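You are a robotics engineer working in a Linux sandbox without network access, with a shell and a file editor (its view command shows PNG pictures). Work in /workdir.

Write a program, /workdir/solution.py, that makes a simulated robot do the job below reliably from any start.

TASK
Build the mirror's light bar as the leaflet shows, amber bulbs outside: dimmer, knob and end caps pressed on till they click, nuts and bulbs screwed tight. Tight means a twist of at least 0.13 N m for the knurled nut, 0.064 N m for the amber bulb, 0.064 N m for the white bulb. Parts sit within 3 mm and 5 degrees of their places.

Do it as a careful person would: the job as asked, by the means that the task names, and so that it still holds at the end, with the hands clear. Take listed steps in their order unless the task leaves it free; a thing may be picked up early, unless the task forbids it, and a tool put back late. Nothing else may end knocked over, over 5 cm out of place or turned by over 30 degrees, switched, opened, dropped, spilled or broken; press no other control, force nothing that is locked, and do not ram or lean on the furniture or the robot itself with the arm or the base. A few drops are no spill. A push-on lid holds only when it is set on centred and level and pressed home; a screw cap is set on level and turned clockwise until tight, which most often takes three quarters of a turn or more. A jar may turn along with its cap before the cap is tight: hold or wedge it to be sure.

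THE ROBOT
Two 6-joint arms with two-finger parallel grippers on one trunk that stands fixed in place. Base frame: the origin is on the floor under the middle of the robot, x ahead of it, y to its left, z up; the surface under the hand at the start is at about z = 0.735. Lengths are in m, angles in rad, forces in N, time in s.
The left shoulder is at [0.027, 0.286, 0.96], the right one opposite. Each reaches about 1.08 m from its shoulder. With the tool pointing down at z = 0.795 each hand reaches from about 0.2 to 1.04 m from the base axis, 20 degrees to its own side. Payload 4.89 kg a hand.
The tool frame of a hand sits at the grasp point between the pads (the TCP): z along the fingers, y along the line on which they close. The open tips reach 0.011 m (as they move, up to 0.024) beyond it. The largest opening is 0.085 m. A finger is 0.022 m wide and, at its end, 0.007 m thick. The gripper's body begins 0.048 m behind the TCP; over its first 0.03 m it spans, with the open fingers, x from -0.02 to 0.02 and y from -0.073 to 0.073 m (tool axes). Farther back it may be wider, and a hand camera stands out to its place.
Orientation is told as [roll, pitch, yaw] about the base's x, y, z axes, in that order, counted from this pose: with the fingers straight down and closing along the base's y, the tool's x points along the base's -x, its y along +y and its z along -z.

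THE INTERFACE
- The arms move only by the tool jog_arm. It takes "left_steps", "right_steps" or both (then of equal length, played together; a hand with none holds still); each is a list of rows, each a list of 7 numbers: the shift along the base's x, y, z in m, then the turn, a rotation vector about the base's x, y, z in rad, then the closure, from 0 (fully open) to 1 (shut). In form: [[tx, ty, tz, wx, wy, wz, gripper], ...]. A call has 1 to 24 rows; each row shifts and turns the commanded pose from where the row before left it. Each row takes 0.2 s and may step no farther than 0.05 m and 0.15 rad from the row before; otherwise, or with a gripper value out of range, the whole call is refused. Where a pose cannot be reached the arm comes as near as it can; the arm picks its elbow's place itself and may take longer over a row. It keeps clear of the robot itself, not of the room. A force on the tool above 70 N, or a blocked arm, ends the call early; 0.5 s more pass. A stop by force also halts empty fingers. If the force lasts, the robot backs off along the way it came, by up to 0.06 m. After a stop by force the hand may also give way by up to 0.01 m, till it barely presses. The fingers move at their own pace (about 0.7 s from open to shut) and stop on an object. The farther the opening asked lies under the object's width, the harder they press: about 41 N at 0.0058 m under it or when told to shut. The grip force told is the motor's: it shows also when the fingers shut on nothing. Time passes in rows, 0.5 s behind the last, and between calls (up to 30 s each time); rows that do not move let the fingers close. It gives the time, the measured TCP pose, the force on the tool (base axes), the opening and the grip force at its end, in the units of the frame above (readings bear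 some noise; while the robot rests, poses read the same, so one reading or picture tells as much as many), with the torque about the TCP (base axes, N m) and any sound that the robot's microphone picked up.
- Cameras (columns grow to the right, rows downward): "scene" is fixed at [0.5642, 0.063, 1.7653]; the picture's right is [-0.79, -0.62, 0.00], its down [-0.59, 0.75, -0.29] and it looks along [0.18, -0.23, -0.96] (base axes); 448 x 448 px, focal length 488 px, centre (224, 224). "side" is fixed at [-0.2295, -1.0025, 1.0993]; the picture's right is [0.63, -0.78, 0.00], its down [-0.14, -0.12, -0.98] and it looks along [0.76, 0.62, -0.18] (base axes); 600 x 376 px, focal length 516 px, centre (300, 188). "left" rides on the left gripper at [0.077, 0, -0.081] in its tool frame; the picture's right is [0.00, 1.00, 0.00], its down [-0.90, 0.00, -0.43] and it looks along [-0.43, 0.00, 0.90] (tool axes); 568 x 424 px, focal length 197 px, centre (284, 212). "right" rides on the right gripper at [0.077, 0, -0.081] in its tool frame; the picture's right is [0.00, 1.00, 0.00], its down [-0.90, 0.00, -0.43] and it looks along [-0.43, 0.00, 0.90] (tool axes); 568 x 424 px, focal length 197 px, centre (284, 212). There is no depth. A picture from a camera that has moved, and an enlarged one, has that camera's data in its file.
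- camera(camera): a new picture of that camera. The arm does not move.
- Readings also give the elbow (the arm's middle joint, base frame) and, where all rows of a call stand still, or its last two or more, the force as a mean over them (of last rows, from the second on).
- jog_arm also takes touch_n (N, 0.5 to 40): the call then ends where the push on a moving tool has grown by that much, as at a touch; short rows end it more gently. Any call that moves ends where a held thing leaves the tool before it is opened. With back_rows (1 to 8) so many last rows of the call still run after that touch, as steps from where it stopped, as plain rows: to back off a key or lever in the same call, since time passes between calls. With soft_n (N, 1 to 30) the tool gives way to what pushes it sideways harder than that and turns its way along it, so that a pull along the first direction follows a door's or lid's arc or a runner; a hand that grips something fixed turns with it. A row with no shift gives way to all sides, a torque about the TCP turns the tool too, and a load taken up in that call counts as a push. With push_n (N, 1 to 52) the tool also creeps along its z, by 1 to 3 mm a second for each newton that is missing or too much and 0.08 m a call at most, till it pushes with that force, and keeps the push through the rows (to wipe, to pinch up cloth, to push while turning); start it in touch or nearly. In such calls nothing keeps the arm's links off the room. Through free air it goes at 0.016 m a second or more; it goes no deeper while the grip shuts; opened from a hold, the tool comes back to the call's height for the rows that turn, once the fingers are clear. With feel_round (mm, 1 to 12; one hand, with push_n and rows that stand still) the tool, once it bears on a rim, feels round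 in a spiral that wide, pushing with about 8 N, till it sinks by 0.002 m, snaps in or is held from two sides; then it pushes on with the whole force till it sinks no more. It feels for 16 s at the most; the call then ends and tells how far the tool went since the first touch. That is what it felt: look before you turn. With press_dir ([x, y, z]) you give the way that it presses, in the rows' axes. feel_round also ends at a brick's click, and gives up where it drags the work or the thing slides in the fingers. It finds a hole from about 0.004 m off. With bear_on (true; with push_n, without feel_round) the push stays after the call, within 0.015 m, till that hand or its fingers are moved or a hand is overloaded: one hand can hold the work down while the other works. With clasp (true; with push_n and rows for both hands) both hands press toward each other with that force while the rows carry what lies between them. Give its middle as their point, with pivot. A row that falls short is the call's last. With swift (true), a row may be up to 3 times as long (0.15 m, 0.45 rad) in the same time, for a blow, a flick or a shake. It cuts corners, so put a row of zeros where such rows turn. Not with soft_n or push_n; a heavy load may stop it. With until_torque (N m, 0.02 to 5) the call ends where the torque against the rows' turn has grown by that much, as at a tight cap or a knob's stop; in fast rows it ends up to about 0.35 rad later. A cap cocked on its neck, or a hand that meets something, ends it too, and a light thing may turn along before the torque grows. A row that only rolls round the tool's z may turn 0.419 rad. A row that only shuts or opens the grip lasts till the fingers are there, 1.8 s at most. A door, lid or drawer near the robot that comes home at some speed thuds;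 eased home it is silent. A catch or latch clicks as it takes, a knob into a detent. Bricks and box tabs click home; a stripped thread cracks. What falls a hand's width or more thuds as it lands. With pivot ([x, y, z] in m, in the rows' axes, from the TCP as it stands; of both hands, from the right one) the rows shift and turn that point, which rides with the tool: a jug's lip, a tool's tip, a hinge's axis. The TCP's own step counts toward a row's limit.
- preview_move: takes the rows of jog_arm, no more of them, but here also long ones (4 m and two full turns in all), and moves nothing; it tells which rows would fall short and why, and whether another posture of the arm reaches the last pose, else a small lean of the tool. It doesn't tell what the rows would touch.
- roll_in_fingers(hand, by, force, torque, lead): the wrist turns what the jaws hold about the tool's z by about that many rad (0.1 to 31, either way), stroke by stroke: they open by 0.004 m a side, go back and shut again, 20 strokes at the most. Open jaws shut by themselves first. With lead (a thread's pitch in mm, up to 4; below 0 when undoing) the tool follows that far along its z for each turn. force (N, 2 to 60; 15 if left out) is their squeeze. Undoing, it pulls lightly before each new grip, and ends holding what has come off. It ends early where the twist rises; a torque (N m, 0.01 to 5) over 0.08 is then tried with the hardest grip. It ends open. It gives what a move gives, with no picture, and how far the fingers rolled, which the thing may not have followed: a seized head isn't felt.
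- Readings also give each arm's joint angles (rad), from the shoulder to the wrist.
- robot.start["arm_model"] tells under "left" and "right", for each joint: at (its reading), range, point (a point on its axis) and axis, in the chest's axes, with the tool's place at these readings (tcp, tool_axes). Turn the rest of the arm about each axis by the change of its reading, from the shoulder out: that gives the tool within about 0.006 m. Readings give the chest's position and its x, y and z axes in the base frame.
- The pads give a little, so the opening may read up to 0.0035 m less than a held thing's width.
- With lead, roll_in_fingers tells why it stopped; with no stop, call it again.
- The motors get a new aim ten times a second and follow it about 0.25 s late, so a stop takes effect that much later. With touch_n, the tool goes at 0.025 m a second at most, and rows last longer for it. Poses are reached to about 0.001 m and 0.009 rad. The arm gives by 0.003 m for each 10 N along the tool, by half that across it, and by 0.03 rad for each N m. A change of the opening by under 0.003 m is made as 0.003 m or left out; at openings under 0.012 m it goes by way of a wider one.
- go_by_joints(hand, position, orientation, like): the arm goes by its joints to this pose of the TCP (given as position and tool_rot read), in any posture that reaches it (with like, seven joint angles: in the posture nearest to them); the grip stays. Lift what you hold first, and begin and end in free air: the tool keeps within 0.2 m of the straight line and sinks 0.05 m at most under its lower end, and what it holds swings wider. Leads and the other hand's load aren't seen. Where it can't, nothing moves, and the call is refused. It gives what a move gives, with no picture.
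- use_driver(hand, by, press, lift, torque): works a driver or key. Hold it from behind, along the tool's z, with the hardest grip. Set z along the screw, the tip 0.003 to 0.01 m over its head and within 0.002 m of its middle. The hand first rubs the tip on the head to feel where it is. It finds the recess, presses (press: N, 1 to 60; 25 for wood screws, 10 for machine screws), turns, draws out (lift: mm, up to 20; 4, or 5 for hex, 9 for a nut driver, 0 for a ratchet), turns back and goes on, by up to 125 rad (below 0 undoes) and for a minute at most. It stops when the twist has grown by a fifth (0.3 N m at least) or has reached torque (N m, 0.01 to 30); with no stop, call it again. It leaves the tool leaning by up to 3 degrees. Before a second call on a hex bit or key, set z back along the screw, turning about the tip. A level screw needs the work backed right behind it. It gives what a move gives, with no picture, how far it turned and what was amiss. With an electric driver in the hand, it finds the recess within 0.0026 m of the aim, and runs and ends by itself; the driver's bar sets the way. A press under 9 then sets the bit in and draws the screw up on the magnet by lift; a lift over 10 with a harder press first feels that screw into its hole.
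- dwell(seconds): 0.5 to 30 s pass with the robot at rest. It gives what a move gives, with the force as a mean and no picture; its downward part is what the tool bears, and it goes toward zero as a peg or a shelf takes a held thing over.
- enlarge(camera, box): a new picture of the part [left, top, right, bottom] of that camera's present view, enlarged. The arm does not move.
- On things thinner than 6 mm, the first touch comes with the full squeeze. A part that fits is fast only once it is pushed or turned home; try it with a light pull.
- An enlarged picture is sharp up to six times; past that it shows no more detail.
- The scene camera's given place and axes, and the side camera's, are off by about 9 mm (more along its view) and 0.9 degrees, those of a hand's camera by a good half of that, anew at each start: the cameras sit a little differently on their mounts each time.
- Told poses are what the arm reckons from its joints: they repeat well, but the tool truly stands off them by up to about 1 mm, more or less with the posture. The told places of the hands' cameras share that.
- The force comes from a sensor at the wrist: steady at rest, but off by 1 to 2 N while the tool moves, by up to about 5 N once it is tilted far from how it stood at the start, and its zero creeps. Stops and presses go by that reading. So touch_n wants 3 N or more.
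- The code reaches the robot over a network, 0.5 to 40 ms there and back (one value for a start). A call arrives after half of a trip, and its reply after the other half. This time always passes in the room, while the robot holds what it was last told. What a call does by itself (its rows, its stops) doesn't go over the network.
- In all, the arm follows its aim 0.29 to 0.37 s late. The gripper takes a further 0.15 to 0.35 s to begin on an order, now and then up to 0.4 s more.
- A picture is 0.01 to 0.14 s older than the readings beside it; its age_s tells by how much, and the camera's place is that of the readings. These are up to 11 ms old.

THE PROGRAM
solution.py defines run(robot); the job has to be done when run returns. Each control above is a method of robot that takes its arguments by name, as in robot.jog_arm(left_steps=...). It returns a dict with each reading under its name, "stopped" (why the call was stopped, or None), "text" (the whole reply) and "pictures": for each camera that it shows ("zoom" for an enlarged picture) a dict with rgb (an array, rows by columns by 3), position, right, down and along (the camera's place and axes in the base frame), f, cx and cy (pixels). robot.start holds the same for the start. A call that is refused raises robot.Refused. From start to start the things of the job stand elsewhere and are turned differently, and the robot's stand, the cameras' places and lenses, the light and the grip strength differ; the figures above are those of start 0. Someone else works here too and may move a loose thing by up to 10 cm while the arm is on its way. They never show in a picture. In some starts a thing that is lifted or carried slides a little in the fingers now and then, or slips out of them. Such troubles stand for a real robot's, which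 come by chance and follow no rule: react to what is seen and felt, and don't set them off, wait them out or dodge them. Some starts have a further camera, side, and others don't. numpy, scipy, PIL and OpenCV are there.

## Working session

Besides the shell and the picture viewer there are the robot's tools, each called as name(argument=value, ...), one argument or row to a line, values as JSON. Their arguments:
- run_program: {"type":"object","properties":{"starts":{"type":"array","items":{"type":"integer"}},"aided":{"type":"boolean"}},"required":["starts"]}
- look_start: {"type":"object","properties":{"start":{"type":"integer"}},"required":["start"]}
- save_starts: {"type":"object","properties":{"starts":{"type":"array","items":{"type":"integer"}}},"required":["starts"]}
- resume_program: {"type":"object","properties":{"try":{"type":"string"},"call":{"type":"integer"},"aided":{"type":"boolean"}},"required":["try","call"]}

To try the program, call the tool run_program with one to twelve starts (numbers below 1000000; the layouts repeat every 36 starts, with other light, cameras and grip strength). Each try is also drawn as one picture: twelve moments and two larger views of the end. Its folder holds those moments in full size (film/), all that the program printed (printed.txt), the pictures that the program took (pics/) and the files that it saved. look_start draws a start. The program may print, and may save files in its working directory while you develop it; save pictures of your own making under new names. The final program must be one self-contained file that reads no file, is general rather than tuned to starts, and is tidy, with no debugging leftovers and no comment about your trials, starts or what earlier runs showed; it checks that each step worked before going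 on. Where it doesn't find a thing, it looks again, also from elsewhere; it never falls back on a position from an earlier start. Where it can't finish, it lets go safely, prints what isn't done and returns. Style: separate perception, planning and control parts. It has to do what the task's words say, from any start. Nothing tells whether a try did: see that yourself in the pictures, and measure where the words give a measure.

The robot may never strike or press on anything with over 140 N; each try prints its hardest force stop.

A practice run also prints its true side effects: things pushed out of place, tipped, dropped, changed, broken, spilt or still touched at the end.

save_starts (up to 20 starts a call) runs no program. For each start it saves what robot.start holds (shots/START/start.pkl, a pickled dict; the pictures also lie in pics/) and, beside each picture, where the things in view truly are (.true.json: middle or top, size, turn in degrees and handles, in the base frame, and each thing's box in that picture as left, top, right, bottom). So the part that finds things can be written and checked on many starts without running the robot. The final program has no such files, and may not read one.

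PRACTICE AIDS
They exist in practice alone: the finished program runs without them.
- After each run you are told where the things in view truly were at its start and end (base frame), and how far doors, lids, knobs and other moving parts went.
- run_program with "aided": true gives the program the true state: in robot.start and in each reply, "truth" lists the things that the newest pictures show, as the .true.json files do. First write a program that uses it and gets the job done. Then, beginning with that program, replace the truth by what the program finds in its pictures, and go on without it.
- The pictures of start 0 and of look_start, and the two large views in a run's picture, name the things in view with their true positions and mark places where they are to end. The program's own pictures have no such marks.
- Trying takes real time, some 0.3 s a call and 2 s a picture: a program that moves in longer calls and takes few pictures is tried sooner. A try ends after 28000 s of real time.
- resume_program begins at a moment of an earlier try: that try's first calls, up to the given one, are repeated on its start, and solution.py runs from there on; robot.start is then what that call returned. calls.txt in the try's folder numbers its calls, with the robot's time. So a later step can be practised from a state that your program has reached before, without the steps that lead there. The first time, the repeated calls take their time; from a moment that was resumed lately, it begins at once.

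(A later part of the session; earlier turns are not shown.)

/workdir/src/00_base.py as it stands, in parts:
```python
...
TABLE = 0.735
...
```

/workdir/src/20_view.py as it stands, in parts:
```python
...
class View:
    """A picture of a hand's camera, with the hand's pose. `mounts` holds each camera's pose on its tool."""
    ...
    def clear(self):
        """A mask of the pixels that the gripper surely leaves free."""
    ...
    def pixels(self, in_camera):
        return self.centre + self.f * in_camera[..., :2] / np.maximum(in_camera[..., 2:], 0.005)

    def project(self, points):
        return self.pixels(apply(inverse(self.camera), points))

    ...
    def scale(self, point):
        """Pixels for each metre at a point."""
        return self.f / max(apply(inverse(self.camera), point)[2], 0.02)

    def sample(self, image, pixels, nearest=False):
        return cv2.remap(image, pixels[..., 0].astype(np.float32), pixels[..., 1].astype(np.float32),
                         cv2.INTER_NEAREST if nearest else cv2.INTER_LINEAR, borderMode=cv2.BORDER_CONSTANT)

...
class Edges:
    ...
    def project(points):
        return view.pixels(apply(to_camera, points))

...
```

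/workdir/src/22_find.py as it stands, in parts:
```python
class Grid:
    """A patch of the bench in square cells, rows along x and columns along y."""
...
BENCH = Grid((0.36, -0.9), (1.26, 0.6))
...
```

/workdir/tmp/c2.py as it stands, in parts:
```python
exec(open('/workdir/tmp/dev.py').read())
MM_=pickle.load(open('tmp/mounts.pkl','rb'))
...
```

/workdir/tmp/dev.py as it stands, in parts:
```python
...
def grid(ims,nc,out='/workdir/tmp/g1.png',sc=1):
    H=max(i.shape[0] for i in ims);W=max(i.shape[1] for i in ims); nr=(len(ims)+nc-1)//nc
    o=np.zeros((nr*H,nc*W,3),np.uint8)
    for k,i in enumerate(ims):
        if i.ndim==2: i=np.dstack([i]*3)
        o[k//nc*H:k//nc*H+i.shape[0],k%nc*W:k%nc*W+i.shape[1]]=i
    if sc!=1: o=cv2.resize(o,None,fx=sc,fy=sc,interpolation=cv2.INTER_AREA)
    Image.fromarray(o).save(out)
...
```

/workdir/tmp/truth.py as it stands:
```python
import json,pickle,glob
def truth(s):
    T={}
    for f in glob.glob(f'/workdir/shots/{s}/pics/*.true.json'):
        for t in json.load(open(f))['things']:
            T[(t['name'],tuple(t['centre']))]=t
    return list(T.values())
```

run_program(
  starts=[0,5,9,10,12,15,16,21,26,32,33,34],
)

```text
start 0: the program ran to its end; ended at 66 s after 36 calls; force stops 0; side effects: none; picture: runs/020_start0/film.png
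truly, at the start (base frame, m): lamp rail middle [0.805, -0.26, 0.77], turned -90.0 degrees; steel cover middle [0.92, -0.298, 0.748], turned -92.0 degrees; brass rosette middle [0.637, -0.137, 0.74], turned 7.0 degrees; lamp sleeve middle [0.703, -0.561, 0.746], turned 63.0 degrees; brass rosette middle [0.721, -0.115, 0.74], turned 136.0 degrees; lamp sleeve middle [0.765, -0.55, 0.746], turned -93.0 degrees; brass rosette middle [0.618, -0.379, 0.74], turned -166.0 degrees; lamp sleeve middle [0.898, -0.526, 0.746], turned -148.0 degrees; brass rosette middle [0.7, -0.306, 0.74], turned 88.0 degrees; lamp sleeve middle [0.971, -0.539, 0.746], turned 34.0 degrees; dimmer module middle [0.653, -0.228, 0.75], turned 168.0 degrees; knurled nut middle [0.732, -0.502, 0.743], turned 33.0 degrees; end cap middle [0.656, -0.049, 0.743], turned 87.0 degrees; knurled nut middle [0.666, -0.484, 0.743], turned 22.0 degrees; end cap middle [0.61, -0.458, 0.743], turned -178.0 degrees; dimmer knob middle [0.698, -0.427, 0.743], turned 48.0 degrees
truly, at the end (base frame, m): lamp rail middle [0.805, -0.26, 0.77], turned -90.0 degrees; steel cover middle [0.92, -0.298, 0.748], turned -92.0 degrees; brass rosette middle [0.637, -0.137, 0.74], turned 7.0 degrees; lamp sleeve middle [0.703, -0.561, 0.746], turned 63.0 degrees; brass rosette middle [0.721, -0.115, 0.74], turned 136.0 degrees; lamp sleeve middle [0.765, -0.55, 0.746], turned -93.0 degrees; brass rosette middle [0.618, -0.379, 0.74], turned -166.0 degrees; lamp sleeve middle [0.898, -0.526, 0.746], turned -148.0 degrees; brass rosette middle [0.7, -0.306, 0.74], turned 88.0 degrees; lamp sleeve middle [0.971, -0.539, 0.746], turned 34.0 degrees; dimmer module middle [0.653, -0.228, 0.75], turned 168.0 degrees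; knurled nut middle [0.732, -0.502, 0.743], turned 33.0 degrees; end cap middle [0.656, -0.049, 0.743], turned 87.0 degrees; knurled nut middle [0.666, -0.484, 0.743], turned 22.0 degrees; end cap middle [0.61, -0.458, 0.743], turned -178.0 degrees; dimmer knob middle [0.698, -0.427, 0.743], turned 48.0 degrees
left 0.94 2586 [ 0.8049 -0.2601] 89.97
right 0.95 3777 [ 0.8052 -0.2593] 89.97

start 5: the program ran to its end; ended at 64 s after 36 calls; force stops 0; side effects: none; picture: runs/020_start5/film.png
truly, at the start (base frame, m): lamp rail middle [0.83, -0.265, 0.77], turned -90.0 degrees; steel cover middle [0.922, -0.217, 0.748], turned 89.0 degrees; brass rosette middle [0.682, -0.102, 0.74], turned -73.0 degrees; lamp sleeve middle [1.034, -0.433, 0.746], turned 0.0 degrees; brass rosette middle [0.716, -0.272, 0.74], turned 112.0 degrees; lamp sleeve middle [0.714, -0.489, 0.746], turned -173.0 degrees; brass rosette middle [0.72, -0.179, 0.74], turned 151.0 degrees; lamp sleeve middle [0.605, -0.347, 0.746], turned -129.0 degrees; brass rosette middle [0.695, -0.422, 0.74], turned -21.0 degrees; lamp sleeve middle [0.974, -0.532, 0.746], turned -104.0 degrees; dimmer module middle [0.644, -0.656, 0.75], turned 168.0 degrees; knurled nut middle [0.75, -0.339, 0.743], turned 177.0 degrees; end cap middle [0.992, 0.011, 0.743], turned 166.0 degrees; knurled nut middle [0.713, -0.33, 0.743], turned -98.0 degrees; end cap middle [0.787, -0.528, 0.743], turned -112.0 degrees; dimmer knob middle [0.998, -0.632, 0.743], turned 155.0 degrees
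truly, at the end (base frame, m): lamp rail middle [0.83, -0.265, 0.77], turned -90.0 degrees; steel cover middle [0.922, -0.217, 0.748], turned 89.0 degrees; brass rosette middle [0.682, -0.102, 0.74], turned -73.0 degrees; lamp sleeve middle [1.034, -0.433, 0.746], turned 0.0 degrees; brass rosette middle [0.716, -0.272, 0.74], turned 112.0 degrees; lamp sleeve middle [0.714, -0.489, 0.746], turned -173.0 degrees; brass rosette middle [0.72, -0.179, 0.74], turned 151.0 degrees; lamp sleeve middle [0.605, -0.347, 0.746], turned -129.0 degrees; brass rosette middle [0.695, -0.422, 0.74], turned -21.0 degrees; lamp sleeve middle [0.974, -0.532, 0.746], turned -104.0 degrees; dimmer module middle [0.644, -0.656, 0.75], turned 168.0 degrees; knurled nut middle [0.75, -0.339, 0.743], turned 177.0 degrees; end cap middle [0.992, 0.011, 0.743], turned 166.0 degrees; knurled nut middle [0.713, -0.33, 0.743], turned -98.0 degrees; end cap middle [0.787, -0.528, 0.743], turned -112.0 degrees; dimmer knob middle [0.998, -0.632, 0.743], turned 155.0 degrees
left 0.96 2488 [ 0.8302 -0.2651] 90.42
right 0.93 3575 [ 0.8306 -0.2648] 90.48

start 9: the program ran to its end; ended at 65 s after 35 calls; force stops 0; side effects: none; picture: runs/020_start9/film.png
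truly, at the start (base frame, m): lamp rail middle [0.837, -0.08, 0.77], turned -88.0 degrees; steel cover middle [0.92, -0.06, 0.748], turned -90.0 degrees; brass rosette middle [0.697, 0.121, 0.74], turned 149.0 degrees; lamp sleeve middle [0.942, -0.374, 0.746], turned -89.0 degrees; brass rosette middle [0.616, 0.167, 0.74], turned -40.0 degrees; lamp sleeve middle [0.779, -0.354, 0.746], turned 66.0 degrees; brass rosette middle [0.696, 0.029, 0.74], turned 158.0 degrees; lamp sleeve middle [0.743, -0.278, 0.746], turned 9.0 degrees; brass rosette middle [0.646, -0.043, 0.74], turned 88.0 degrees; lamp sleeve middle [0.648, -0.426, 0.746], turned 162.0 degrees; dimmer module middle [0.657, -0.116, 0.75], turned -78.0 degrees; knurled nut middle [0.715, -0.197, 0.743], turned -80.0 degrees; end cap middle [0.894, 0.304, 0.743], turned -28.0 degrees; knurled nut middle [0.653, -0.348, 0.743], turned 12.0 degrees; end cap middle [0.953, -0.292, 0.743], turned -67.0 degrees; dimmer knob middle [0.739, -0.156, 0.743], turned -12.0 degrees
truly, at the end (base frame, m): lamp rail middle [0.837, -0.08, 0.77], turned -88.0 degrees; steel cover middle [0.92, -0.06, 0.748], turned -90.0 degrees; brass rosette middle [0.697, 0.121, 0.74], turned 149.0 degrees; lamp sleeve middle [0.942, -0.374, 0.746], turned -89.0 degrees; brass rosette middle [0.616, 0.167, 0.74], turned -40.0 degrees; lamp sleeve middle [0.779, -0.354, 0.746], turned 66.0 degrees; brass rosette middle [0.696, 0.029, 0.74], turned 158.0 degrees; lamp sleeve middle [0.743, -0.278, 0.746], turned 9.0 degrees; brass rosette middle [0.646, -0.043, 0.74], turned 88.0 degrees; lamp sleeve middle [0.648, -0.426, 0.746], turned 162.0 degrees; dimmer module middle [0.657, -0.116, 0.75], turned -78.0 degrees; knurled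 nut middle [0.715, -0.197, 0.743], turned -80.0 degrees; end cap middle [0.894, 0.304, 0.743], turned -28.0 degrees; knurled nut middle [0.653, -0.348, 0.743], turned 12.0 degrees; end cap middle [0.953, -0.292, 0.743], turned -67.0 degrees; dimmer knob middle [0.739, -0.156, 0.743], turned -12.0 degrees
left 0.95 3432 [ 0.8369 -0.0799] 91.68
right 0.94 3236 [ 0.8367 -0.0797] 91.67

start 10: the program ran to its end; ended at 63 s after 35 calls; force stops 0; side effects: none; picture: runs/020_start10/film.png
truly, at the start (base frame, m): lamp rail middle [0.827, -0.113, 0.77], turned 89.0 degrees; steel cover middle [0.96, -0.175, 0.748], turned -90.0 degrees; brass rosette middle [0.724, 0.043, 0.74], turned 54.0 degrees; lamp sleeve middle [0.626, -0.297, 0.746], turned -90.0 degrees; brass rosette middle [0.604, -0.032, 0.74], turned -133.0 degrees; lamp sleeve middle [0.637, -0.472, 0.746], turned -58.0 degrees; brass rosette middle [0.685, -0.07, 0.74], turned -116.0 degrees; lamp sleeve middle [1.023, -0.491, 0.746], turned 95.0 degrees; brass rosette middle [0.743, -0.228, 0.74], turned -92.0 degrees; lamp sleeve middle [0.822, -0.428, 0.746], turned -20.0 degrees; dimmer module middle [0.907, -0.451, 0.75], turned 57.0 degrees; knurled nut middle [0.648, -0.382, 0.743], turned -70.0 degrees; end cap middle [0.945, 0.071, 0.749], turned -100.0 degrees; knurled nut middle [0.691, -0.265, 0.743], turned 76.0 degrees; end cap middle [0.734, -0.461, 0.743], turned 113.0 degrees; dimmer knob middle [0.751, -0.31, 0.743], turned -103.0 degrees
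truly, at the end (base frame, m): lamp rail middle [0.827, -0.113, 0.77], turned 89.0 degrees; steel cover middle [0.96, -0.175, 0.748], turned -90.0 degrees; brass rosette middle [0.724, 0.043, 0.74], turned 54.0 degrees; lamp sleeve middle [0.626, -0.297, 0.746], turned -90.0 degrees; brass rosette middle [0.604, -0.032, 0.74], turned -133.0 degrees; lamp sleeve middle [0.637, -0.472, 0.746], turned -58.0 degrees; brass rosette middle [0.685, -0.07, 0.74], turned -116.0 degrees; lamp sleeve middle [1.023, -0.491, 0.746], turned 95.0 degrees; brass rosette middle [0.743, -0.228, 0.74], turned -92.0 degrees; lamp sleeve middle [0.822, -0.428, 0.746], turned -20.0 degrees; dimmer module middle [0.907, -0.451, 0.75], turned 57.0 degrees; knurled nut middle [0.648, -0.382, 0.743], turned -70.0 degrees; end cap middle [0.945, 0.071, 0.749], turned -100.0 degrees; knurled nut middle [0.691, -0.265, 0.743], turned 76.0 degrees; end cap middle [0.734, -0.461, 0.743], turned 113.0 degrees; dimmer knob middle [0.751, -0.31, 0.743], turned -103.0 degrees
left 0.93 3178 [ 0.8277 -0.1124] 89.58
right 0.87 3125 [ 0.8268 -0.1124] 89.57

start 12: the program ran to its end; ended at 62 s after 35 calls; force stops 0; side effects: none; picture: runs/020_start12/film.png
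truly, at the start (base frame, m): lamp rail middle [0.705, -0.11, 0.77], turned -90.0 degrees; steel cover middle [0.796, -0.13, 0.748], turned -94.0 degrees; brass rosette middle [0.529, 0.058, 0.74], turned 21.0 degrees; lamp sleeve middle [0.807, -0.36, 0.746], turned 57.0 degrees; brass rosette middle [0.605, 0.044, 0.74], turned -109.0 degrees; lamp sleeve middle [0.902, -0.236, 0.746], turned 84.0 degrees; brass rosette middle [0.556, -0.046, 0.74], turned -111.0 degrees; lamp sleeve middle [0.599, -0.371, 0.746], turned 130.0 degrees; brass rosette middle [0.617, -0.251, 0.74], turned 73.0 degrees; lamp sleeve middle [0.978, -0.427, 0.746], turned -42.0 degrees; dimmer module middle [0.714, -0.413, 0.75], turned -78.0 degrees; knurled nut middle [0.558, -0.449, 0.743], turned 112.0 degrees; end cap middle [0.902, -0.054, 0.743], turned -4.0 degrees; knurled nut middle [0.615, -0.459, 0.743], turned 139.0 degrees; end cap middle [0.523, -0.265, 0.743], turned -10.0 degrees; dimmer knob middle [0.741, -0.354, 0.743], turned 124.0 degrees
truly, at the end (base frame, m): lamp rail middle [0.705, -0.11, 0.77], turned -90.0 degrees; steel cover middle [0.796, -0.13, 0.748], turned -94.0 degrees; brass rosette middle [0.529, 0.058, 0.74], turned 21.0 degrees; lamp sleeve middle [0.807, -0.36, 0.746], turned 57.0 degrees; brass rosette middle [0.605, 0.044, 0.74], turned -109.0 degrees; lamp sleeve middle [0.902, -0.236, 0.746], turned 84.0 degrees; brass rosette middle [0.556, -0.046, 0.74], turned -111.0 degrees; lamp sleeve middle [0.599, -0.371, 0.746], turned 130.0 degrees; brass rosette middle [0.617, -0.251, 0.74], turned 73.0 degrees; lamp sleeve middle [0.978, -0.427, 0.746], turned -42.0 degrees; dimmer module middle [0.714, -0.413, 0.75], turned -78.0 degrees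; knurled nut middle [0.558, -0.449, 0.743], turned 112.0 degrees; end cap middle [0.902, -0.054, 0.743], turned -4.0 degrees; knurled nut middle [0.615, -0.459, 0.743], turned 139.0 degrees; end cap middle [0.523, -0.265, 0.743], turned -10.0 degrees; dimmer knob middle [0.741, -0.354, 0.743], turned 124.0 degrees
left 0.91 3358 [ 0.7048 -0.1095] 90.01
right 0.92 3057 [ 0.7051 -0.1094] 90.01

start 15: the program ran to its end; ended at 66 s after 36 calls; force stops 0; side effects: none; picture: runs/020_start15/film.png
truly, at the start (base frame, m): lamp rail middle [0.85, -0.168, 0.77], turned -91.0 degrees; steel cover middle [1.011, -0.171, 0.748], turned -95.0 degrees; brass rosette middle [0.665, 0.197, 0.74], turned 88.0 degrees; lamp sleeve middle [0.722, -0.287, 0.746], turned 29.0 degrees; brass rosette middle [0.726, -0.024, 0.74], turned -151.0 degrees; lamp sleeve middle [0.76, -0.419, 0.746], turned 99.0 degrees; brass rosette middle [0.691, -0.119, 0.74], turned -84.0 degrees; lamp sleeve middle [1.005, -0.488, 0.746], turned 116.0 degrees; brass rosette middle [0.758, -0.133, 0.74], turned 81.0 degrees; lamp sleeve middle [0.864, -0.482, 0.746], turned 141.0 degrees; dimmer module middle [0.713, -0.504, 0.75], turned 171.0 degrees; knurled nut middle [0.68, -0.234, 0.743], turned -17.0 degrees; end cap middle [0.907, 0.186, 0.743], turned 91.0 degrees; knurled nut middle [0.917, -0.187, 0.743], turned 1.0 degrees; end cap middle [0.956, -0.396, 0.743], turned -88.0 degrees; dimmer knob middle [0.782, -0.287, 0.743], turned -68.0 degrees
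truly, at the end (base frame, m): lamp rail middle [0.85, -0.168, 0.77], turned -91.0 degrees; steel cover middle [1.011, -0.171, 0.748], turned -95.0 degrees; brass rosette middle [0.665, 0.197, 0.74], turned 88.0 degrees; lamp sleeve middle [0.722, -0.287, 0.746], turned 29.0 degrees; brass rosette middle [0.726, -0.024, 0.74], turned -151.0 degrees; lamp sleeve middle [0.76, -0.419, 0.746], turned 99.0 degrees; brass rosette middle [0.691, -0.119, 0.74], turned -84.0 degrees; lamp sleeve middle [1.005, -0.488, 0.746], turned 116.0 degrees; brass rosette middle [0.758, -0.133, 0.74], turned 81.0 degrees; lamp sleeve middle [0.864, -0.482, 0.746], turned 141.0 degrees; dimmer module middle [0.713, -0.504, 0.75], turned 171.0 degrees; knurled nut middle [0.68, -0.234, 0.743], turned -17.0 degrees; end cap middle [0.907, 0.186, 0.743], turned 91.0 degrees; knurled nut middle [0.917, -0.187, 0.743], turned 1.0 degrees; end cap middle [0.956, -0.396, 0.743], turned -88.0 degrees; dimmer knob middle [0.782, -0.287, 0.743], turned -68.0 degrees
left 0.97 3082 [ 0.8501 -0.1681] 88.55
right 0.93 3356 [ 0.8493 -0.1671] 88.64

start 16: the program ran to its end; ended at 65 s after 35 calls; force stops 0; side effects: none; picture: runs/020_start16/film.png
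truly, at the start (base frame, m): lamp rail middle [0.855, -0.06, 0.77], turned -90.0 degrees; steel cover middle [1.041, -0.093, 0.748], turned 91.0 degrees; brass rosette middle [0.667, 0.143, 0.74], turned -10.0 degrees; lamp sleeve middle [0.851, -0.333, 0.746], turned -44.0 degrees; brass rosette middle [0.718, -0.18, 0.74], turned -11.0 degrees; lamp sleeve middle [0.704, -0.4, 0.746], turned -139.0 degrees; brass rosette middle [0.776, -0.011, 0.74], turned 102.0 degrees; lamp sleeve middle [0.955, -0.366, 0.746], turned -19.0 degrees; brass rosette middle [0.675, -0.031, 0.74], turned -100.0 degrees; lamp sleeve middle [0.966, -0.206, 0.746], turned 15.0 degrees; dimmer module middle [0.705, -0.276, 0.75], turned -78.0 degrees; knurled nut middle [0.791, -0.189, 0.743], turned 8.0 degrees; end cap middle [0.663, 0.273, 0.743], turned -162.0 degrees; knurled nut middle [0.775, -0.315, 0.743], turned 97.0 degrees; end cap middle [0.926, -0.284, 0.743], turned 7.0 degrees; dimmer knob middle [0.948, -0.076, 0.743], turned 165.0 degrees
truly, at the end (base frame, m): lamp rail middle [0.855, -0.06, 0.77], turned -90.0 degrees; steel cover middle [1.041, -0.093, 0.748], turned 91.0 degrees; brass rosette middle [0.667, 0.143, 0.74], turned -10.0 degrees; lamp sleeve middle [0.851, -0.333, 0.746], turned -44.0 degrees; brass rosette middle [0.718, -0.18, 0.74], turned -11.0 degrees; lamp sleeve middle [0.704, -0.4, 0.746], turned -139.0 degrees; brass rosette middle [0.776, -0.011, 0.74], turned 102.0 degrees; lamp sleeve middle [0.955, -0.366, 0.746], turned -19.0 degrees; brass rosette middle [0.675, -0.031, 0.74], turned -100.0 degrees; lamp sleeve middle [0.966, -0.206, 0.746], turned 15.0 degrees; dimmer module middle [0.705, -0.276, 0.75], turned -78.0 degrees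; knurled nut middle [0.791, -0.189, 0.743], turned 8.0 degrees; end cap middle [0.663, 0.273, 0.743], turned -162.0 degrees; knurled nut middle [0.775, -0.315, 0.743], turned 97.0 degrees; end cap middle [0.926, -0.284, 0.743], turned 7.0 degrees; dimmer knob middle [0.948, -0.076, 0.743], turned 165.0 degrees
left 0.94 3385 [ 0.855  -0.0599] 90.09
right 0.93 3126 [ 0.8551 -0.0596] 90.03

start 21: the program ran to its end; ended at 65 s after 35 calls; force stops 0; side effects: none; picture: runs/020_start21/film.png
truly, at the start (base frame, m): lamp rail middle [0.836, -0.116, 0.77], turned -90.0 degrees; steel cover middle [0.928, -0.096, 0.748], turned -93.0 degrees; brass rosette middle [0.75, 0.026, 0.74], turned -133.0 degrees; lamp sleeve middle [0.933, -0.362, 0.746], turned 51.0 degrees; brass rosette middle [0.66, 0.025, 0.74], turned 39.0 degrees; lamp sleeve middle [0.643, -0.166, 0.746], turned 14.0 degrees; brass rosette middle [0.706, -0.061, 0.74], turned -8.0 degrees; lamp sleeve middle [1.025, -0.474, 0.746], turned -123.0 degrees; brass rosette middle [0.754, -0.222, 0.74], turned -80.0 degrees; lamp sleeve middle [0.92, -0.427, 0.746], turned -109.0 degrees; dimmer module middle [0.658, -0.346, 0.75], turned 2.0 degrees; knurled nut middle [0.698, -0.196, 0.743], turned 131.0 degrees; end cap middle [1.057, 0.131, 0.743], turned -58.0 degrees; knurled nut middle [0.732, -0.152, 0.743], turned -56.0 degrees; end cap middle [0.835, -0.427, 0.743], turned 165.0 degrees; dimmer knob middle [0.822, -0.357, 0.743], turned -85.0 degrees
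truly, at the end (base frame, m): lamp rail middle [0.836, -0.116, 0.77], turned -90.0 degrees; steel cover middle [0.928, -0.096, 0.748], turned -93.0 degrees; brass rosette middle [0.75, 0.026, 0.74], turned -133.0 degrees; lamp sleeve middle [0.933, -0.362, 0.746], turned 51.0 degrees; brass rosette middle [0.66, 0.025, 0.74], turned 39.0 degrees; lamp sleeve middle [0.643, -0.166, 0.746], turned 14.0 degrees; brass rosette middle [0.706, -0.061, 0.74], turned -8.0 degrees; lamp sleeve middle [1.025, -0.474, 0.746], turned -123.0 degrees; brass rosette middle [0.754, -0.222, 0.74], turned -80.0 degrees; lamp sleeve middle [0.92, -0.427, 0.746], turned -109.0 degrees; dimmer module middle [0.658, -0.346, 0.75], turned 2.0 degrees; knurled nut middle [0.698, -0.196, 0.743], turned 131.0 degrees; end cap middle [1.057, 0.131, 0.743], turned -58.0 degrees; knurled nut middle [0.732, -0.152, 0.743], turned -56.0 degrees; end cap middle [0.835, -0.427, 0.743], turned 165.0 degrees; dimmer knob middle [0.822, -0.357, 0.743], turned -85.0 degrees
left 0.86 3039 [ 0.8358 -0.1162] 90.33
right 0.94 3348 [ 0.8357 -0.1158] 90.38

start 26: the program ran to its end; ended at 64 s after 36 calls; force stops 0; side effects: none; picture: runs/020_start26/film.png
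truly, at the start (base frame, m): lamp rail middle [0.72, -0.233, 0.77], turned -93.0 degrees; steel cover middle [0.833, -0.191, 0.748], turned -90.0 degrees; brass rosette middle [0.899, 0.102, 0.74], turned -175.0 degrees; lamp sleeve middle [0.542, -0.5, 0.746], turned -163.0 degrees; brass rosette middle [0.624, -0.103, 0.74], turned -107.0 degrees; lamp sleeve middle [0.619, -0.524, 0.746], turned 54.0 degrees; brass rosette middle [0.526, -0.004, 0.74], turned 124.0 degrees; lamp sleeve middle [0.639, -0.227, 0.746], turned -156.0 degrees; brass rosette middle [0.565, -0.217, 0.74], turned -43.0 degrees; lamp sleeve middle [0.843, -0.547, 0.746], turned -147.0 degrees; dimmer module middle [0.627, -0.325, 0.75], turned 122.0 degrees; knurled nut middle [0.63, -0.442, 0.743], turned 32.0 degrees; end cap middle [0.858, 0.034, 0.749], turned -91.0 degrees; knurled nut middle [0.526, -0.387, 0.743], turned -51.0 degrees; end cap middle [0.819, -0.425, 0.749], turned -122.0 degrees; dimmer knob middle [0.889, -0.458, 0.743], turned -164.0 degrees
truly, at the end (base frame, m): lamp rail middle [0.72, -0.233, 0.77], turned -93.0 degrees; steel cover middle [0.833, -0.191, 0.748], turned -90.0 degrees; brass rosette middle [0.899, 0.102, 0.74], turned -175.0 degrees; lamp sleeve middle [0.542, -0.5, 0.746], turned -163.0 degrees; brass rosette middle [0.624, -0.103, 0.74], turned -107.0 degrees; lamp sleeve middle [0.619, -0.524, 0.746], turned 54.0 degrees; brass rosette middle [0.526, -0.004, 0.74], turned 124.0 degrees; lamp sleeve middle [0.639, -0.227, 0.746], turned -156.0 degrees; brass rosette middle [0.565, -0.217, 0.74], turned -43.0 degrees; lamp sleeve middle [0.843, -0.547, 0.746], turned -147.0 degrees; dimmer module middle [0.627, -0.325, 0.75], turned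 122.0 degrees; knurled nut middle [0.63, -0.442, 0.743], turned 32.0 degrees; end cap middle [0.858, 0.034, 0.749], turned -91.0 degrees; knurled nut middle [0.526, -0.387, 0.743], turned -51.0 degrees; end cap middle [0.819, -0.425, 0.749], turned -122.0 degrees; dimmer knob middle [0.889, -0.458, 0.743], turned -164.0 degrees
left 0.89 2867 [ 0.7201 -0.2328] 86.88
right 0.94 3725 [ 0.7203 -0.2337] 86.84

start 32: the program ran to its end; ended at 65 s after 35 calls; force stops 0; side effects: none; picture: runs/020_start32/film.png
truly, at the start (base frame, m): lamp rail middle [0.823, -0.032, 0.77], turned -86.0 degrees; steel cover middle [0.92, -0.06, 0.748], turned -90.0 degrees; brass rosette middle [0.646, 0.076, 0.74], turned -106.0 degrees; lamp sleeve middle [0.733, -0.393, 0.746], turned -126.0 degrees; brass rosette middle [0.651, 0.003, 0.74], turned -11.0 degrees; lamp sleeve middle [0.725, -0.251, 0.746], turned -134.0 degrees; brass rosette middle [0.74, 0.04, 0.74], turned -177.0 degrees; lamp sleeve middle [0.863, -0.354, 0.746], turned 7.0 degrees; brass rosette middle [0.625, -0.089, 0.74], turned 119.0 degrees; lamp sleeve middle [0.652, -0.392, 0.746], turned -147.0 degrees; dimmer module middle [0.724, -0.029, 0.75], turned -128.0 degrees; knurled nut middle [0.738, -0.173, 0.743], turned -44.0 degrees; end cap middle [0.922, 0.158, 0.749], turned -95.0 degrees; knurled nut middle [0.728, -0.11, 0.743], turned -96.0 degrees; end cap middle [0.998, -0.39, 0.743], turned -1.0 degrees; dimmer knob middle [0.774, -0.325, 0.743], turned 149.0 degrees
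truly, at the end (base frame, m): lamp rail middle [0.823, -0.032, 0.77], turned -86.0 degrees; steel cover middle [0.92, -0.06, 0.748], turned -90.0 degrees; brass rosette middle [0.646, 0.076, 0.74], turned -106.0 degrees; lamp sleeve middle [0.733, -0.393, 0.746], turned -126.0 degrees; brass rosette middle [0.651, 0.003, 0.74], turned -11.0 degrees; lamp sleeve middle [0.725, -0.251, 0.746], turned -134.0 degrees; brass rosette middle [0.74, 0.04, 0.74], turned -177.0 degrees; lamp sleeve middle [0.863, -0.354, 0.746], turned 7.0 degrees; brass rosette middle [0.625, -0.089, 0.74], turned 119.0 degrees; lamp sleeve middle [0.652, -0.392, 0.746], turned -147.0 degrees; dimmer module middle [0.724, -0.029, 0.75], turned -128.0 degrees; knurled nut middle [0.738, -0.173, 0.743], turned -44.0 degrees; end cap middle [0.922, 0.158, 0.749], turned -95.0 degrees; knurled nut middle [0.728, -0.11, 0.743], turned -96.0 degrees; end cap middle [0.998, -0.39, 0.743], turned -1.0 degrees; dimmer knob middle [0.774, -0.325, 0.743], turned 149.0 degrees
left 0.95 3599 [ 0.8226 -0.0326] 93.47
right 0.9 2955 [ 0.822  -0.0304] 93.61

start 33: the program ran to its end; ended at 62 s after 35 calls; force stops 0; side effects: none; picture: runs/020_start33/film.png
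truly, at the start (base frame, m): lamp rail middle [0.765, -0.012, 0.77], turned 86.0 degrees; steel cover middle [0.891, -0.062, 0.748], turned -80.0 degrees; brass rosette middle [0.611, 0.158, 0.74], turned -154.0 degrees; lamp sleeve middle [0.742, -0.268, 0.746], turned 34.0 degrees; brass rosette middle [0.673, 0.038, 0.74], turned 84.0 degrees; lamp sleeve middle [0.647, -0.241, 0.746], turned -107.0 degrees; brass rosette middle [0.583, 0.085, 0.74], turned -100.0 degrees; lamp sleeve middle [0.68, -0.104, 0.746], turned 127.0 degrees; brass rosette middle [0.566, -0.216, 0.74], turned 88.0 degrees; lamp sleeve middle [0.601, -0.139, 0.746], turned 136.0 degrees; dimmer module middle [0.578, 0.01, 0.75], turned -77.0 degrees; knurled nut middle [0.566, -0.448, 0.743], turned 61.0 degrees; end cap middle [0.996, 0.134, 0.743], turned -39.0 degrees; knurled nut middle [0.598, -0.296, 0.743], turned -22.0 degrees; end cap middle [0.925, -0.354, 0.743], turned 147.0 degrees; dimmer knob middle [0.865, -0.359, 0.743], turned 36.0 degrees
truly, at the end (base frame, m): lamp rail middle [0.765, -0.012, 0.77], turned 86.0 degrees; steel cover middle [0.891, -0.062, 0.748], turned -80.0 degrees; brass rosette middle [0.611, 0.158, 0.74], turned -154.0 degrees; lamp sleeve middle [0.742, -0.268, 0.746], turned 34.0 degrees; brass rosette middle [0.673, 0.038, 0.74], turned 84.0 degrees; lamp sleeve middle [0.647, -0.241, 0.746], turned -107.0 degrees; brass rosette middle [0.583, 0.085, 0.74], turned -100.0 degrees; lamp sleeve middle [0.68, -0.104, 0.746], turned 127.0 degrees; brass rosette middle [0.566, -0.216, 0.74], turned 88.0 degrees; lamp sleeve middle [0.601, -0.139, 0.746], turned 136.0 degrees; dimmer module middle [0.578, 0.01, 0.75], turned -77.0 degrees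; knurled nut middle [0.566, -0.448, 0.743], turned 61.0 degrees; end cap middle [0.996, 0.134, 0.743], turned -39.0 degrees; knurled nut middle [0.598, -0.296, 0.743], turned -22.0 degrees; end cap middle [0.925, -0.354, 0.743], turned 147.0 degrees; dimmer knob middle [0.865, -0.359, 0.743], turned 36.0 degrees
left 0.89 3622 [ 0.7656 -0.0122] 86.18
right 0.91 2866 [ 0.7656 -0.012 ] 86.04

start 34: the program ran to its end; ended at 67 s after 36 calls; force stops 0; side effects: none; picture: runs/020_start34/film.png
truly, at the start (base frame, m): lamp rail middle [0.789, -0.288, 0.77], turned -91.0 degrees; steel cover middle [0.87, -0.26, 0.748], turned -90.0 degrees; brass rosette middle [0.59, -0.057, 0.74], turned 67.0 degrees; lamp sleeve middle [0.621, -0.5, 0.746], turned -7.0 degrees; brass rosette middle [0.589, -0.24, 0.74], turned 138.0 degrees; lamp sleeve middle [0.64, -0.434, 0.746], turned -2.0 degrees; brass rosette middle [0.686, -0.185, 0.74], turned 78.0 degrees; lamp sleeve middle [0.591, -0.613, 0.746], turned 131.0 degrees; brass rosette middle [0.708, -0.401, 0.74], turned -158.0 degrees; lamp sleeve middle [0.872, -0.589, 0.746], turned 52.0 degrees; dimmer module middle [0.701, -0.533, 0.75], turned 4.0 degrees; knurled nut middle [0.602, -0.366, 0.743], turned -24.0 degrees; end cap middle [0.955, 0.007, 0.743], turned 136.0 degrees; knurled nut middle [0.727, -0.471, 0.743], turned -94.0 degrees; end cap middle [0.943, -0.52, 0.743], turned -18.0 degrees; dimmer knob middle [0.936, -0.364, 0.743], turned -40.0 degrees
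truly, at the end (base frame, m): lamp rail middle [0.789, -0.288, 0.77], turned -91.0 degrees; steel cover middle [0.87, -0.26, 0.748], turned -90.0 degrees; brass rosette middle [0.59, -0.057, 0.74], turned 67.0 degrees; lamp sleeve middle [0.621, -0.5, 0.746], turned -7.0 degrees; brass rosette middle [0.589, -0.24, 0.74], turned 138.0 degrees; lamp sleeve middle [0.64, -0.434, 0.746], turned -2.0 degrees; brass rosette middle [0.686, -0.185, 0.74], turned 78.0 degrees; lamp sleeve middle [0.591, -0.613, 0.746], turned 131.0 degrees; brass rosette middle [0.708, -0.401, 0.74], turned -158.0 degrees; lamp sleeve middle [0.872, -0.589, 0.746], turned 52.0 degrees; dimmer module middle [0.701, -0.533, 0.75], turned 4.0 degrees; knurled nut middle [0.602, -0.366, 0.743], turned -24.0 degrees; end cap middle [0.955, 0.007, 0.743], turned 136.0 degrees; knurled nut middle [0.727, -0.471, 0.743], turned -94.0 degrees; end cap middle [0.943, -0.52, 0.743], turned -18.0 degrees; dimmer knob middle [0.936, -0.364, 0.743], turned -40.0 degrees
left 0.91 2336 [ 0.7892 -0.288 ] 88.76
right 0.91 3682 [ 0.7895 -0.2875] 88.72
```

```bash
cd /workdir && cat >> tmp/dev.py <<'E'
def load(s,run='020'):
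    D=pickle.load(open(f'/workdir/runs/{run}_start{s}/D.pkl','rb'))
    return [View(p,h,tool,op,D['mounts']) for t,h,tool,op,p in D['views']],D['rail']
SET=(0,5,9,10,12,15,16,21,26,32,33,34)
def mosaic(views,z,G=None):
    G=G or BENCH
    st=[]
    for v in views:
        px=G.pixels(v,TABLE+z); im=v.sample(v.smooth,px); m=v.sample(v.clear,px,nearest=True)>0
        im[~m]=np.nan; st.append(im)
    import warnings
    with warnings.catch_warnings():
        warnings.simplefilter('ignore'); return np.nan_to_num(np.nanmedian(st,0)).astype(np.uint8)
E
cat > tmp/a1.py <<'E'
exec(open('/workdir/tmp/dev.py').read())
ims=[]
G=Grid((0.48,-0.12),(1.12,0.48),0.002)
for s in SET:
    views,rail=load(s)
    im=mosaic(views,0.022,G)[::-1,::-1].copy()
    cv2.putText(im,str(s),(5,20),0,0.7,(255,0,0),2); ims.append(im)
grid(ims,4,sc=1.2)
E
python3 tmp/a1.py
```

```text
(no output)
```

View /workdir/tmp/g1.png

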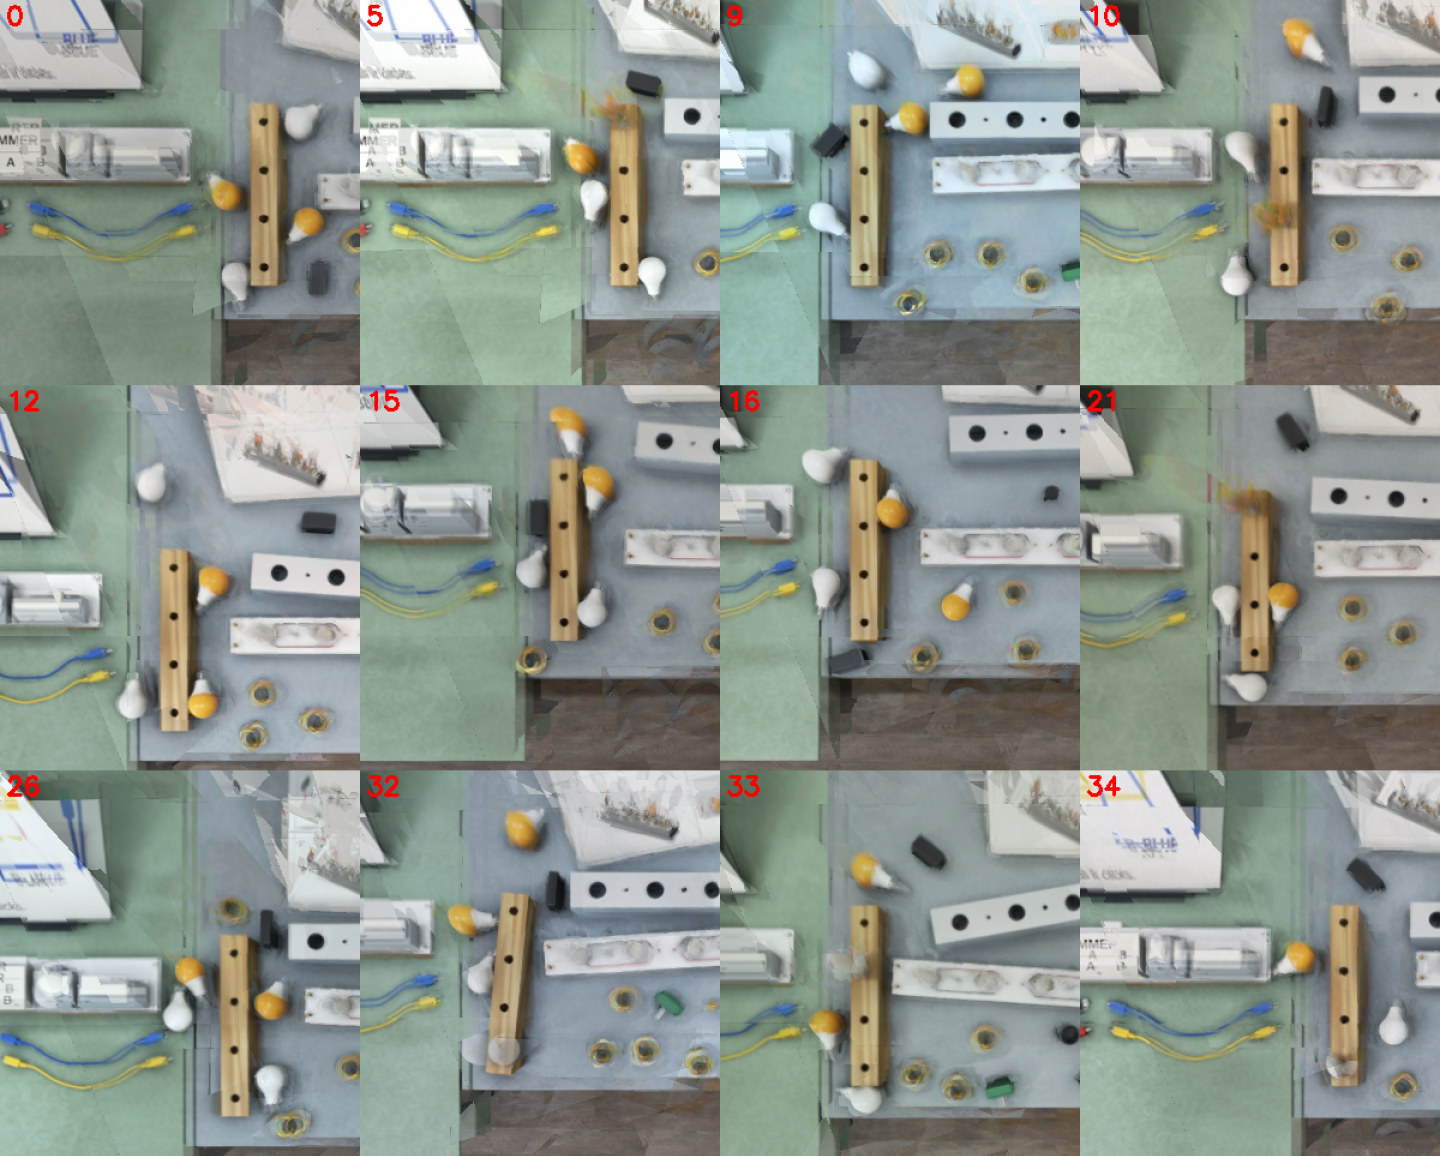

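```bash
cd /workdir && cat > tmp/a1.py <<'E'
exec(open('/workdir/tmp/dev.py').read())
views,rail=load(34)
grid([v.rgb for v in views[4:12]],4,sc=0.62)
E
python3 tmp/a1.py
```

```text
(no output)
```

View /workdir/tmp/g1.png

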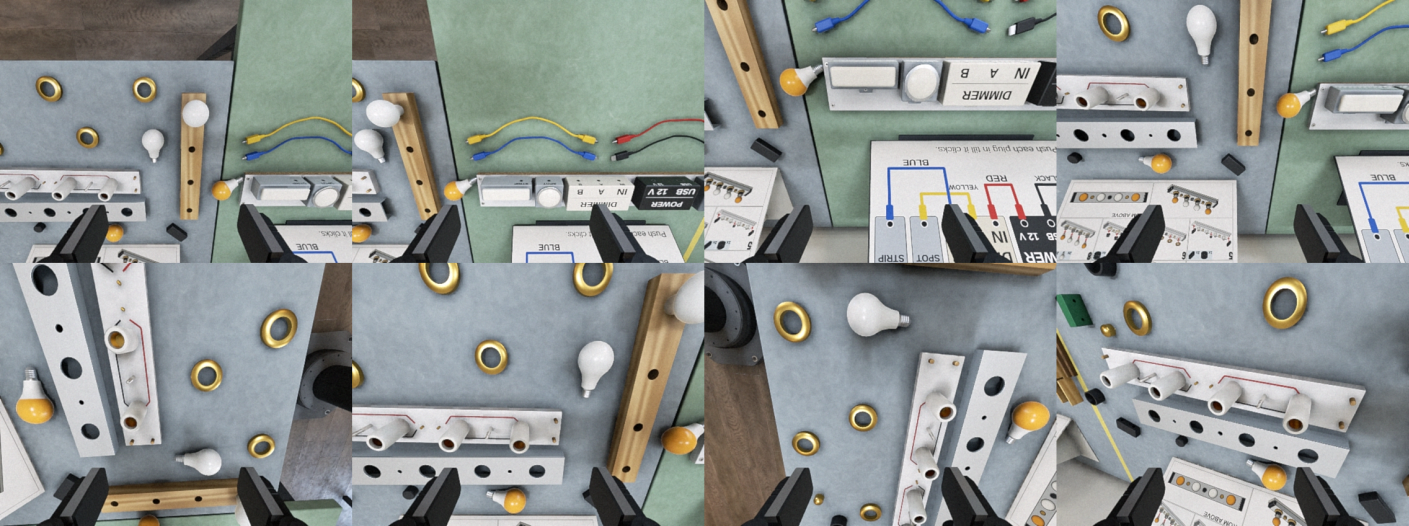

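```bash
cd /workdir && cat > tmp/a1.py <<'E'
exec(open('/workdir/tmp/dev.py').read())
def tablecol(v):
    px=v.smooth[::3,::3][v.clear[::3,::3]>0]; r,g,b=px.T
    m=(b>0.99*r)&(b>0.96*g)&(b<1.45*r)&(g>75)&(g<205)
    return np.median(px[m],0),m.mean()
pts={34:dict(amber=(0.808,0.115,.022,.015),white=(0.687,-0.042,.022,.015),rack=(0.737,0.038,.025,.012),green=(0.57,0.313,0,.03)),
0:dict(amber=(0.795,0.103,.022,.015),white=(0.917,-0.022,.022,.015),rack=(0.80,0.04,.025,.012),green=(0.62,0.3,0,.03)),
9:dict(amber=(0.987,0.065,.022,.015),white=(0.758,0.307,.022,.015),rack=(0.80,0.235,.025,.012),green=(0.62,0.42,0,.03)),
15:dict(amber=(0.958,0.083,.022,.015),white=(0.743,0.093,.022,.015),rack=(0.845,0.14,.025,.012),green=(0.62,0.35,0,.03))}
for s in pts:
    views,rail=load(s)
    print(s,[ (tuple(tablecol(v)[0].astype(int).tolist()),round(float(tablecol(v)[1]),2)) for v in views[3:10]])
    for k,(x,y,z,r) in pts[s].items():
        out=[]
        for v in views:
            c=v.project(np.array([x,y,TABLE+z])); R=r*v.scale(np.array([x,y,TABLE+z]))
            yy,xx=np.mgrid[:424,:568]; m=(np.hypot(xx-c[0],yy-c[1])<R)&(v.clear>0)
            if m.sum()<20: continue
            L=np.log(v.smooth[m]/tablecol(v)[0]+0.03); out.append(np.c_[L[:,1],L[:,0]-L[:,1],L[:,1]-L[:,2]])
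        o=np.vstack(out); print('  ',k,len(out),np.percentile(o,[10,50,90],axis=0).T.round(2).tolist())
E
python3 tmp/a1.py
```

```text
34 [((129, 140, 148), 0.78), ((142, 152, 160), 0.41), ((145, 154, 162), 0.16), ((146, 155, 162), 0.25), ((143, 152, 160), 0.44), ((148, 158, 167), 0.61), ((151, 162, 171), 0.65)]
   amber 7 [[-0.26, 0.14, 0.29], [0.22, 0.31, 0.47], [0.42, 0.92, 1.08]]
   white 9 [[0.3, 0.38, 0.43], [0.06, 0.06, 0.07], [0.04, 0.04, 0.05]]
   rack 8 [[-0.13, 0.04, 0.19], [0.18, 0.23, 0.28], [0.31, 0.36, 0.43]]
   green 2 [[0.02, 0.06, 0.09], [-0.09, -0.08, -0.07], [0.15, 0.16, 0.18]]
0 [((142, 156, 164), 0.58), ((134, 143, 148), 0.3), ((111, 118, 123), 0.13), ((133, 141, 145), 0.21), ((128, 136, 141), 0.42), ((122, 130, 136), 0.63), ((132, 141, 147), 0.62)]
   amber 8 [[-0.34, 0.09, 0.26], [0.24, 0.33, 0.49], [0.63, 0.98, 1.14]]
   white 10 [[0.31, 0.43, 0.48], [0.06, 0.07, 0.07], [0.04, 0.05, 0.05]]
   rack 9 [[-0.11, 0.07, 0.23], [0.19, 0.24, 0.29], [0.33, 0.39, 0.45]]
   green 2 [[0.01, 0.1, 0.16], [-0.08, -0.07, -0.06], [0.16, 0.17, 0.19]]
9 [((136, 148, 151), 0.57), ((133, 157, 171), 0.55), ((138, 162, 177), 0.37), ((148, 173, 187), 0.37), ((139, 164, 179), 0.58), ((134, 158, 173), 0.64), ((140, 165, 181), 0.63)]
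   amber 10 [[-0.04, 0.18, 0.28], [0.23, 0.28, 0.38], [0.52, 0.91, 1.02]]
   white 4 [[0.23, 0.4, 0.45], [0.06, 0.07, 0.15], [0.03, 0.06, 0.07]]
   rack 7 [[-0.05, 0.1, 0.24], [0.18, 0.21, 0.26], [0.31, 0.35, 0.4]]
   green 1 [[0.15, 0.17, 0.19], [-0.07, -0.06, -0.06], [0.12, 0.13, 0.15]]
15 [((133, 141, 143), 0.61), ((136, 146, 154), 0.35), ((138, 148, 155), 0.2), ((137, 148, 154), 0.31), ((126, 135, 142), 0.69), ((141, 151, 159), 0.69), ((125, 134, 141), 0.76)]
   amber 10 [[0.0, 0.18, 0.33], [0.19, 0.3, 0.38], [0.33, 0.93, 1.04]]
   white 9 [[0.25, 0.37, 0.44], [0.05, 0.05, 0.06], [0.04, 0.04, 0.05]]
   rack 8 [[-0.21, -0.0, 0.18], [0.2, 0.26, 0.31], [0.36, 0.41, 0.45]]
   green 2 [[0.02, 0.14, 0.16], [-0.08, -0.07, -0.07], [0.14, 0.15, 0.18]]
```

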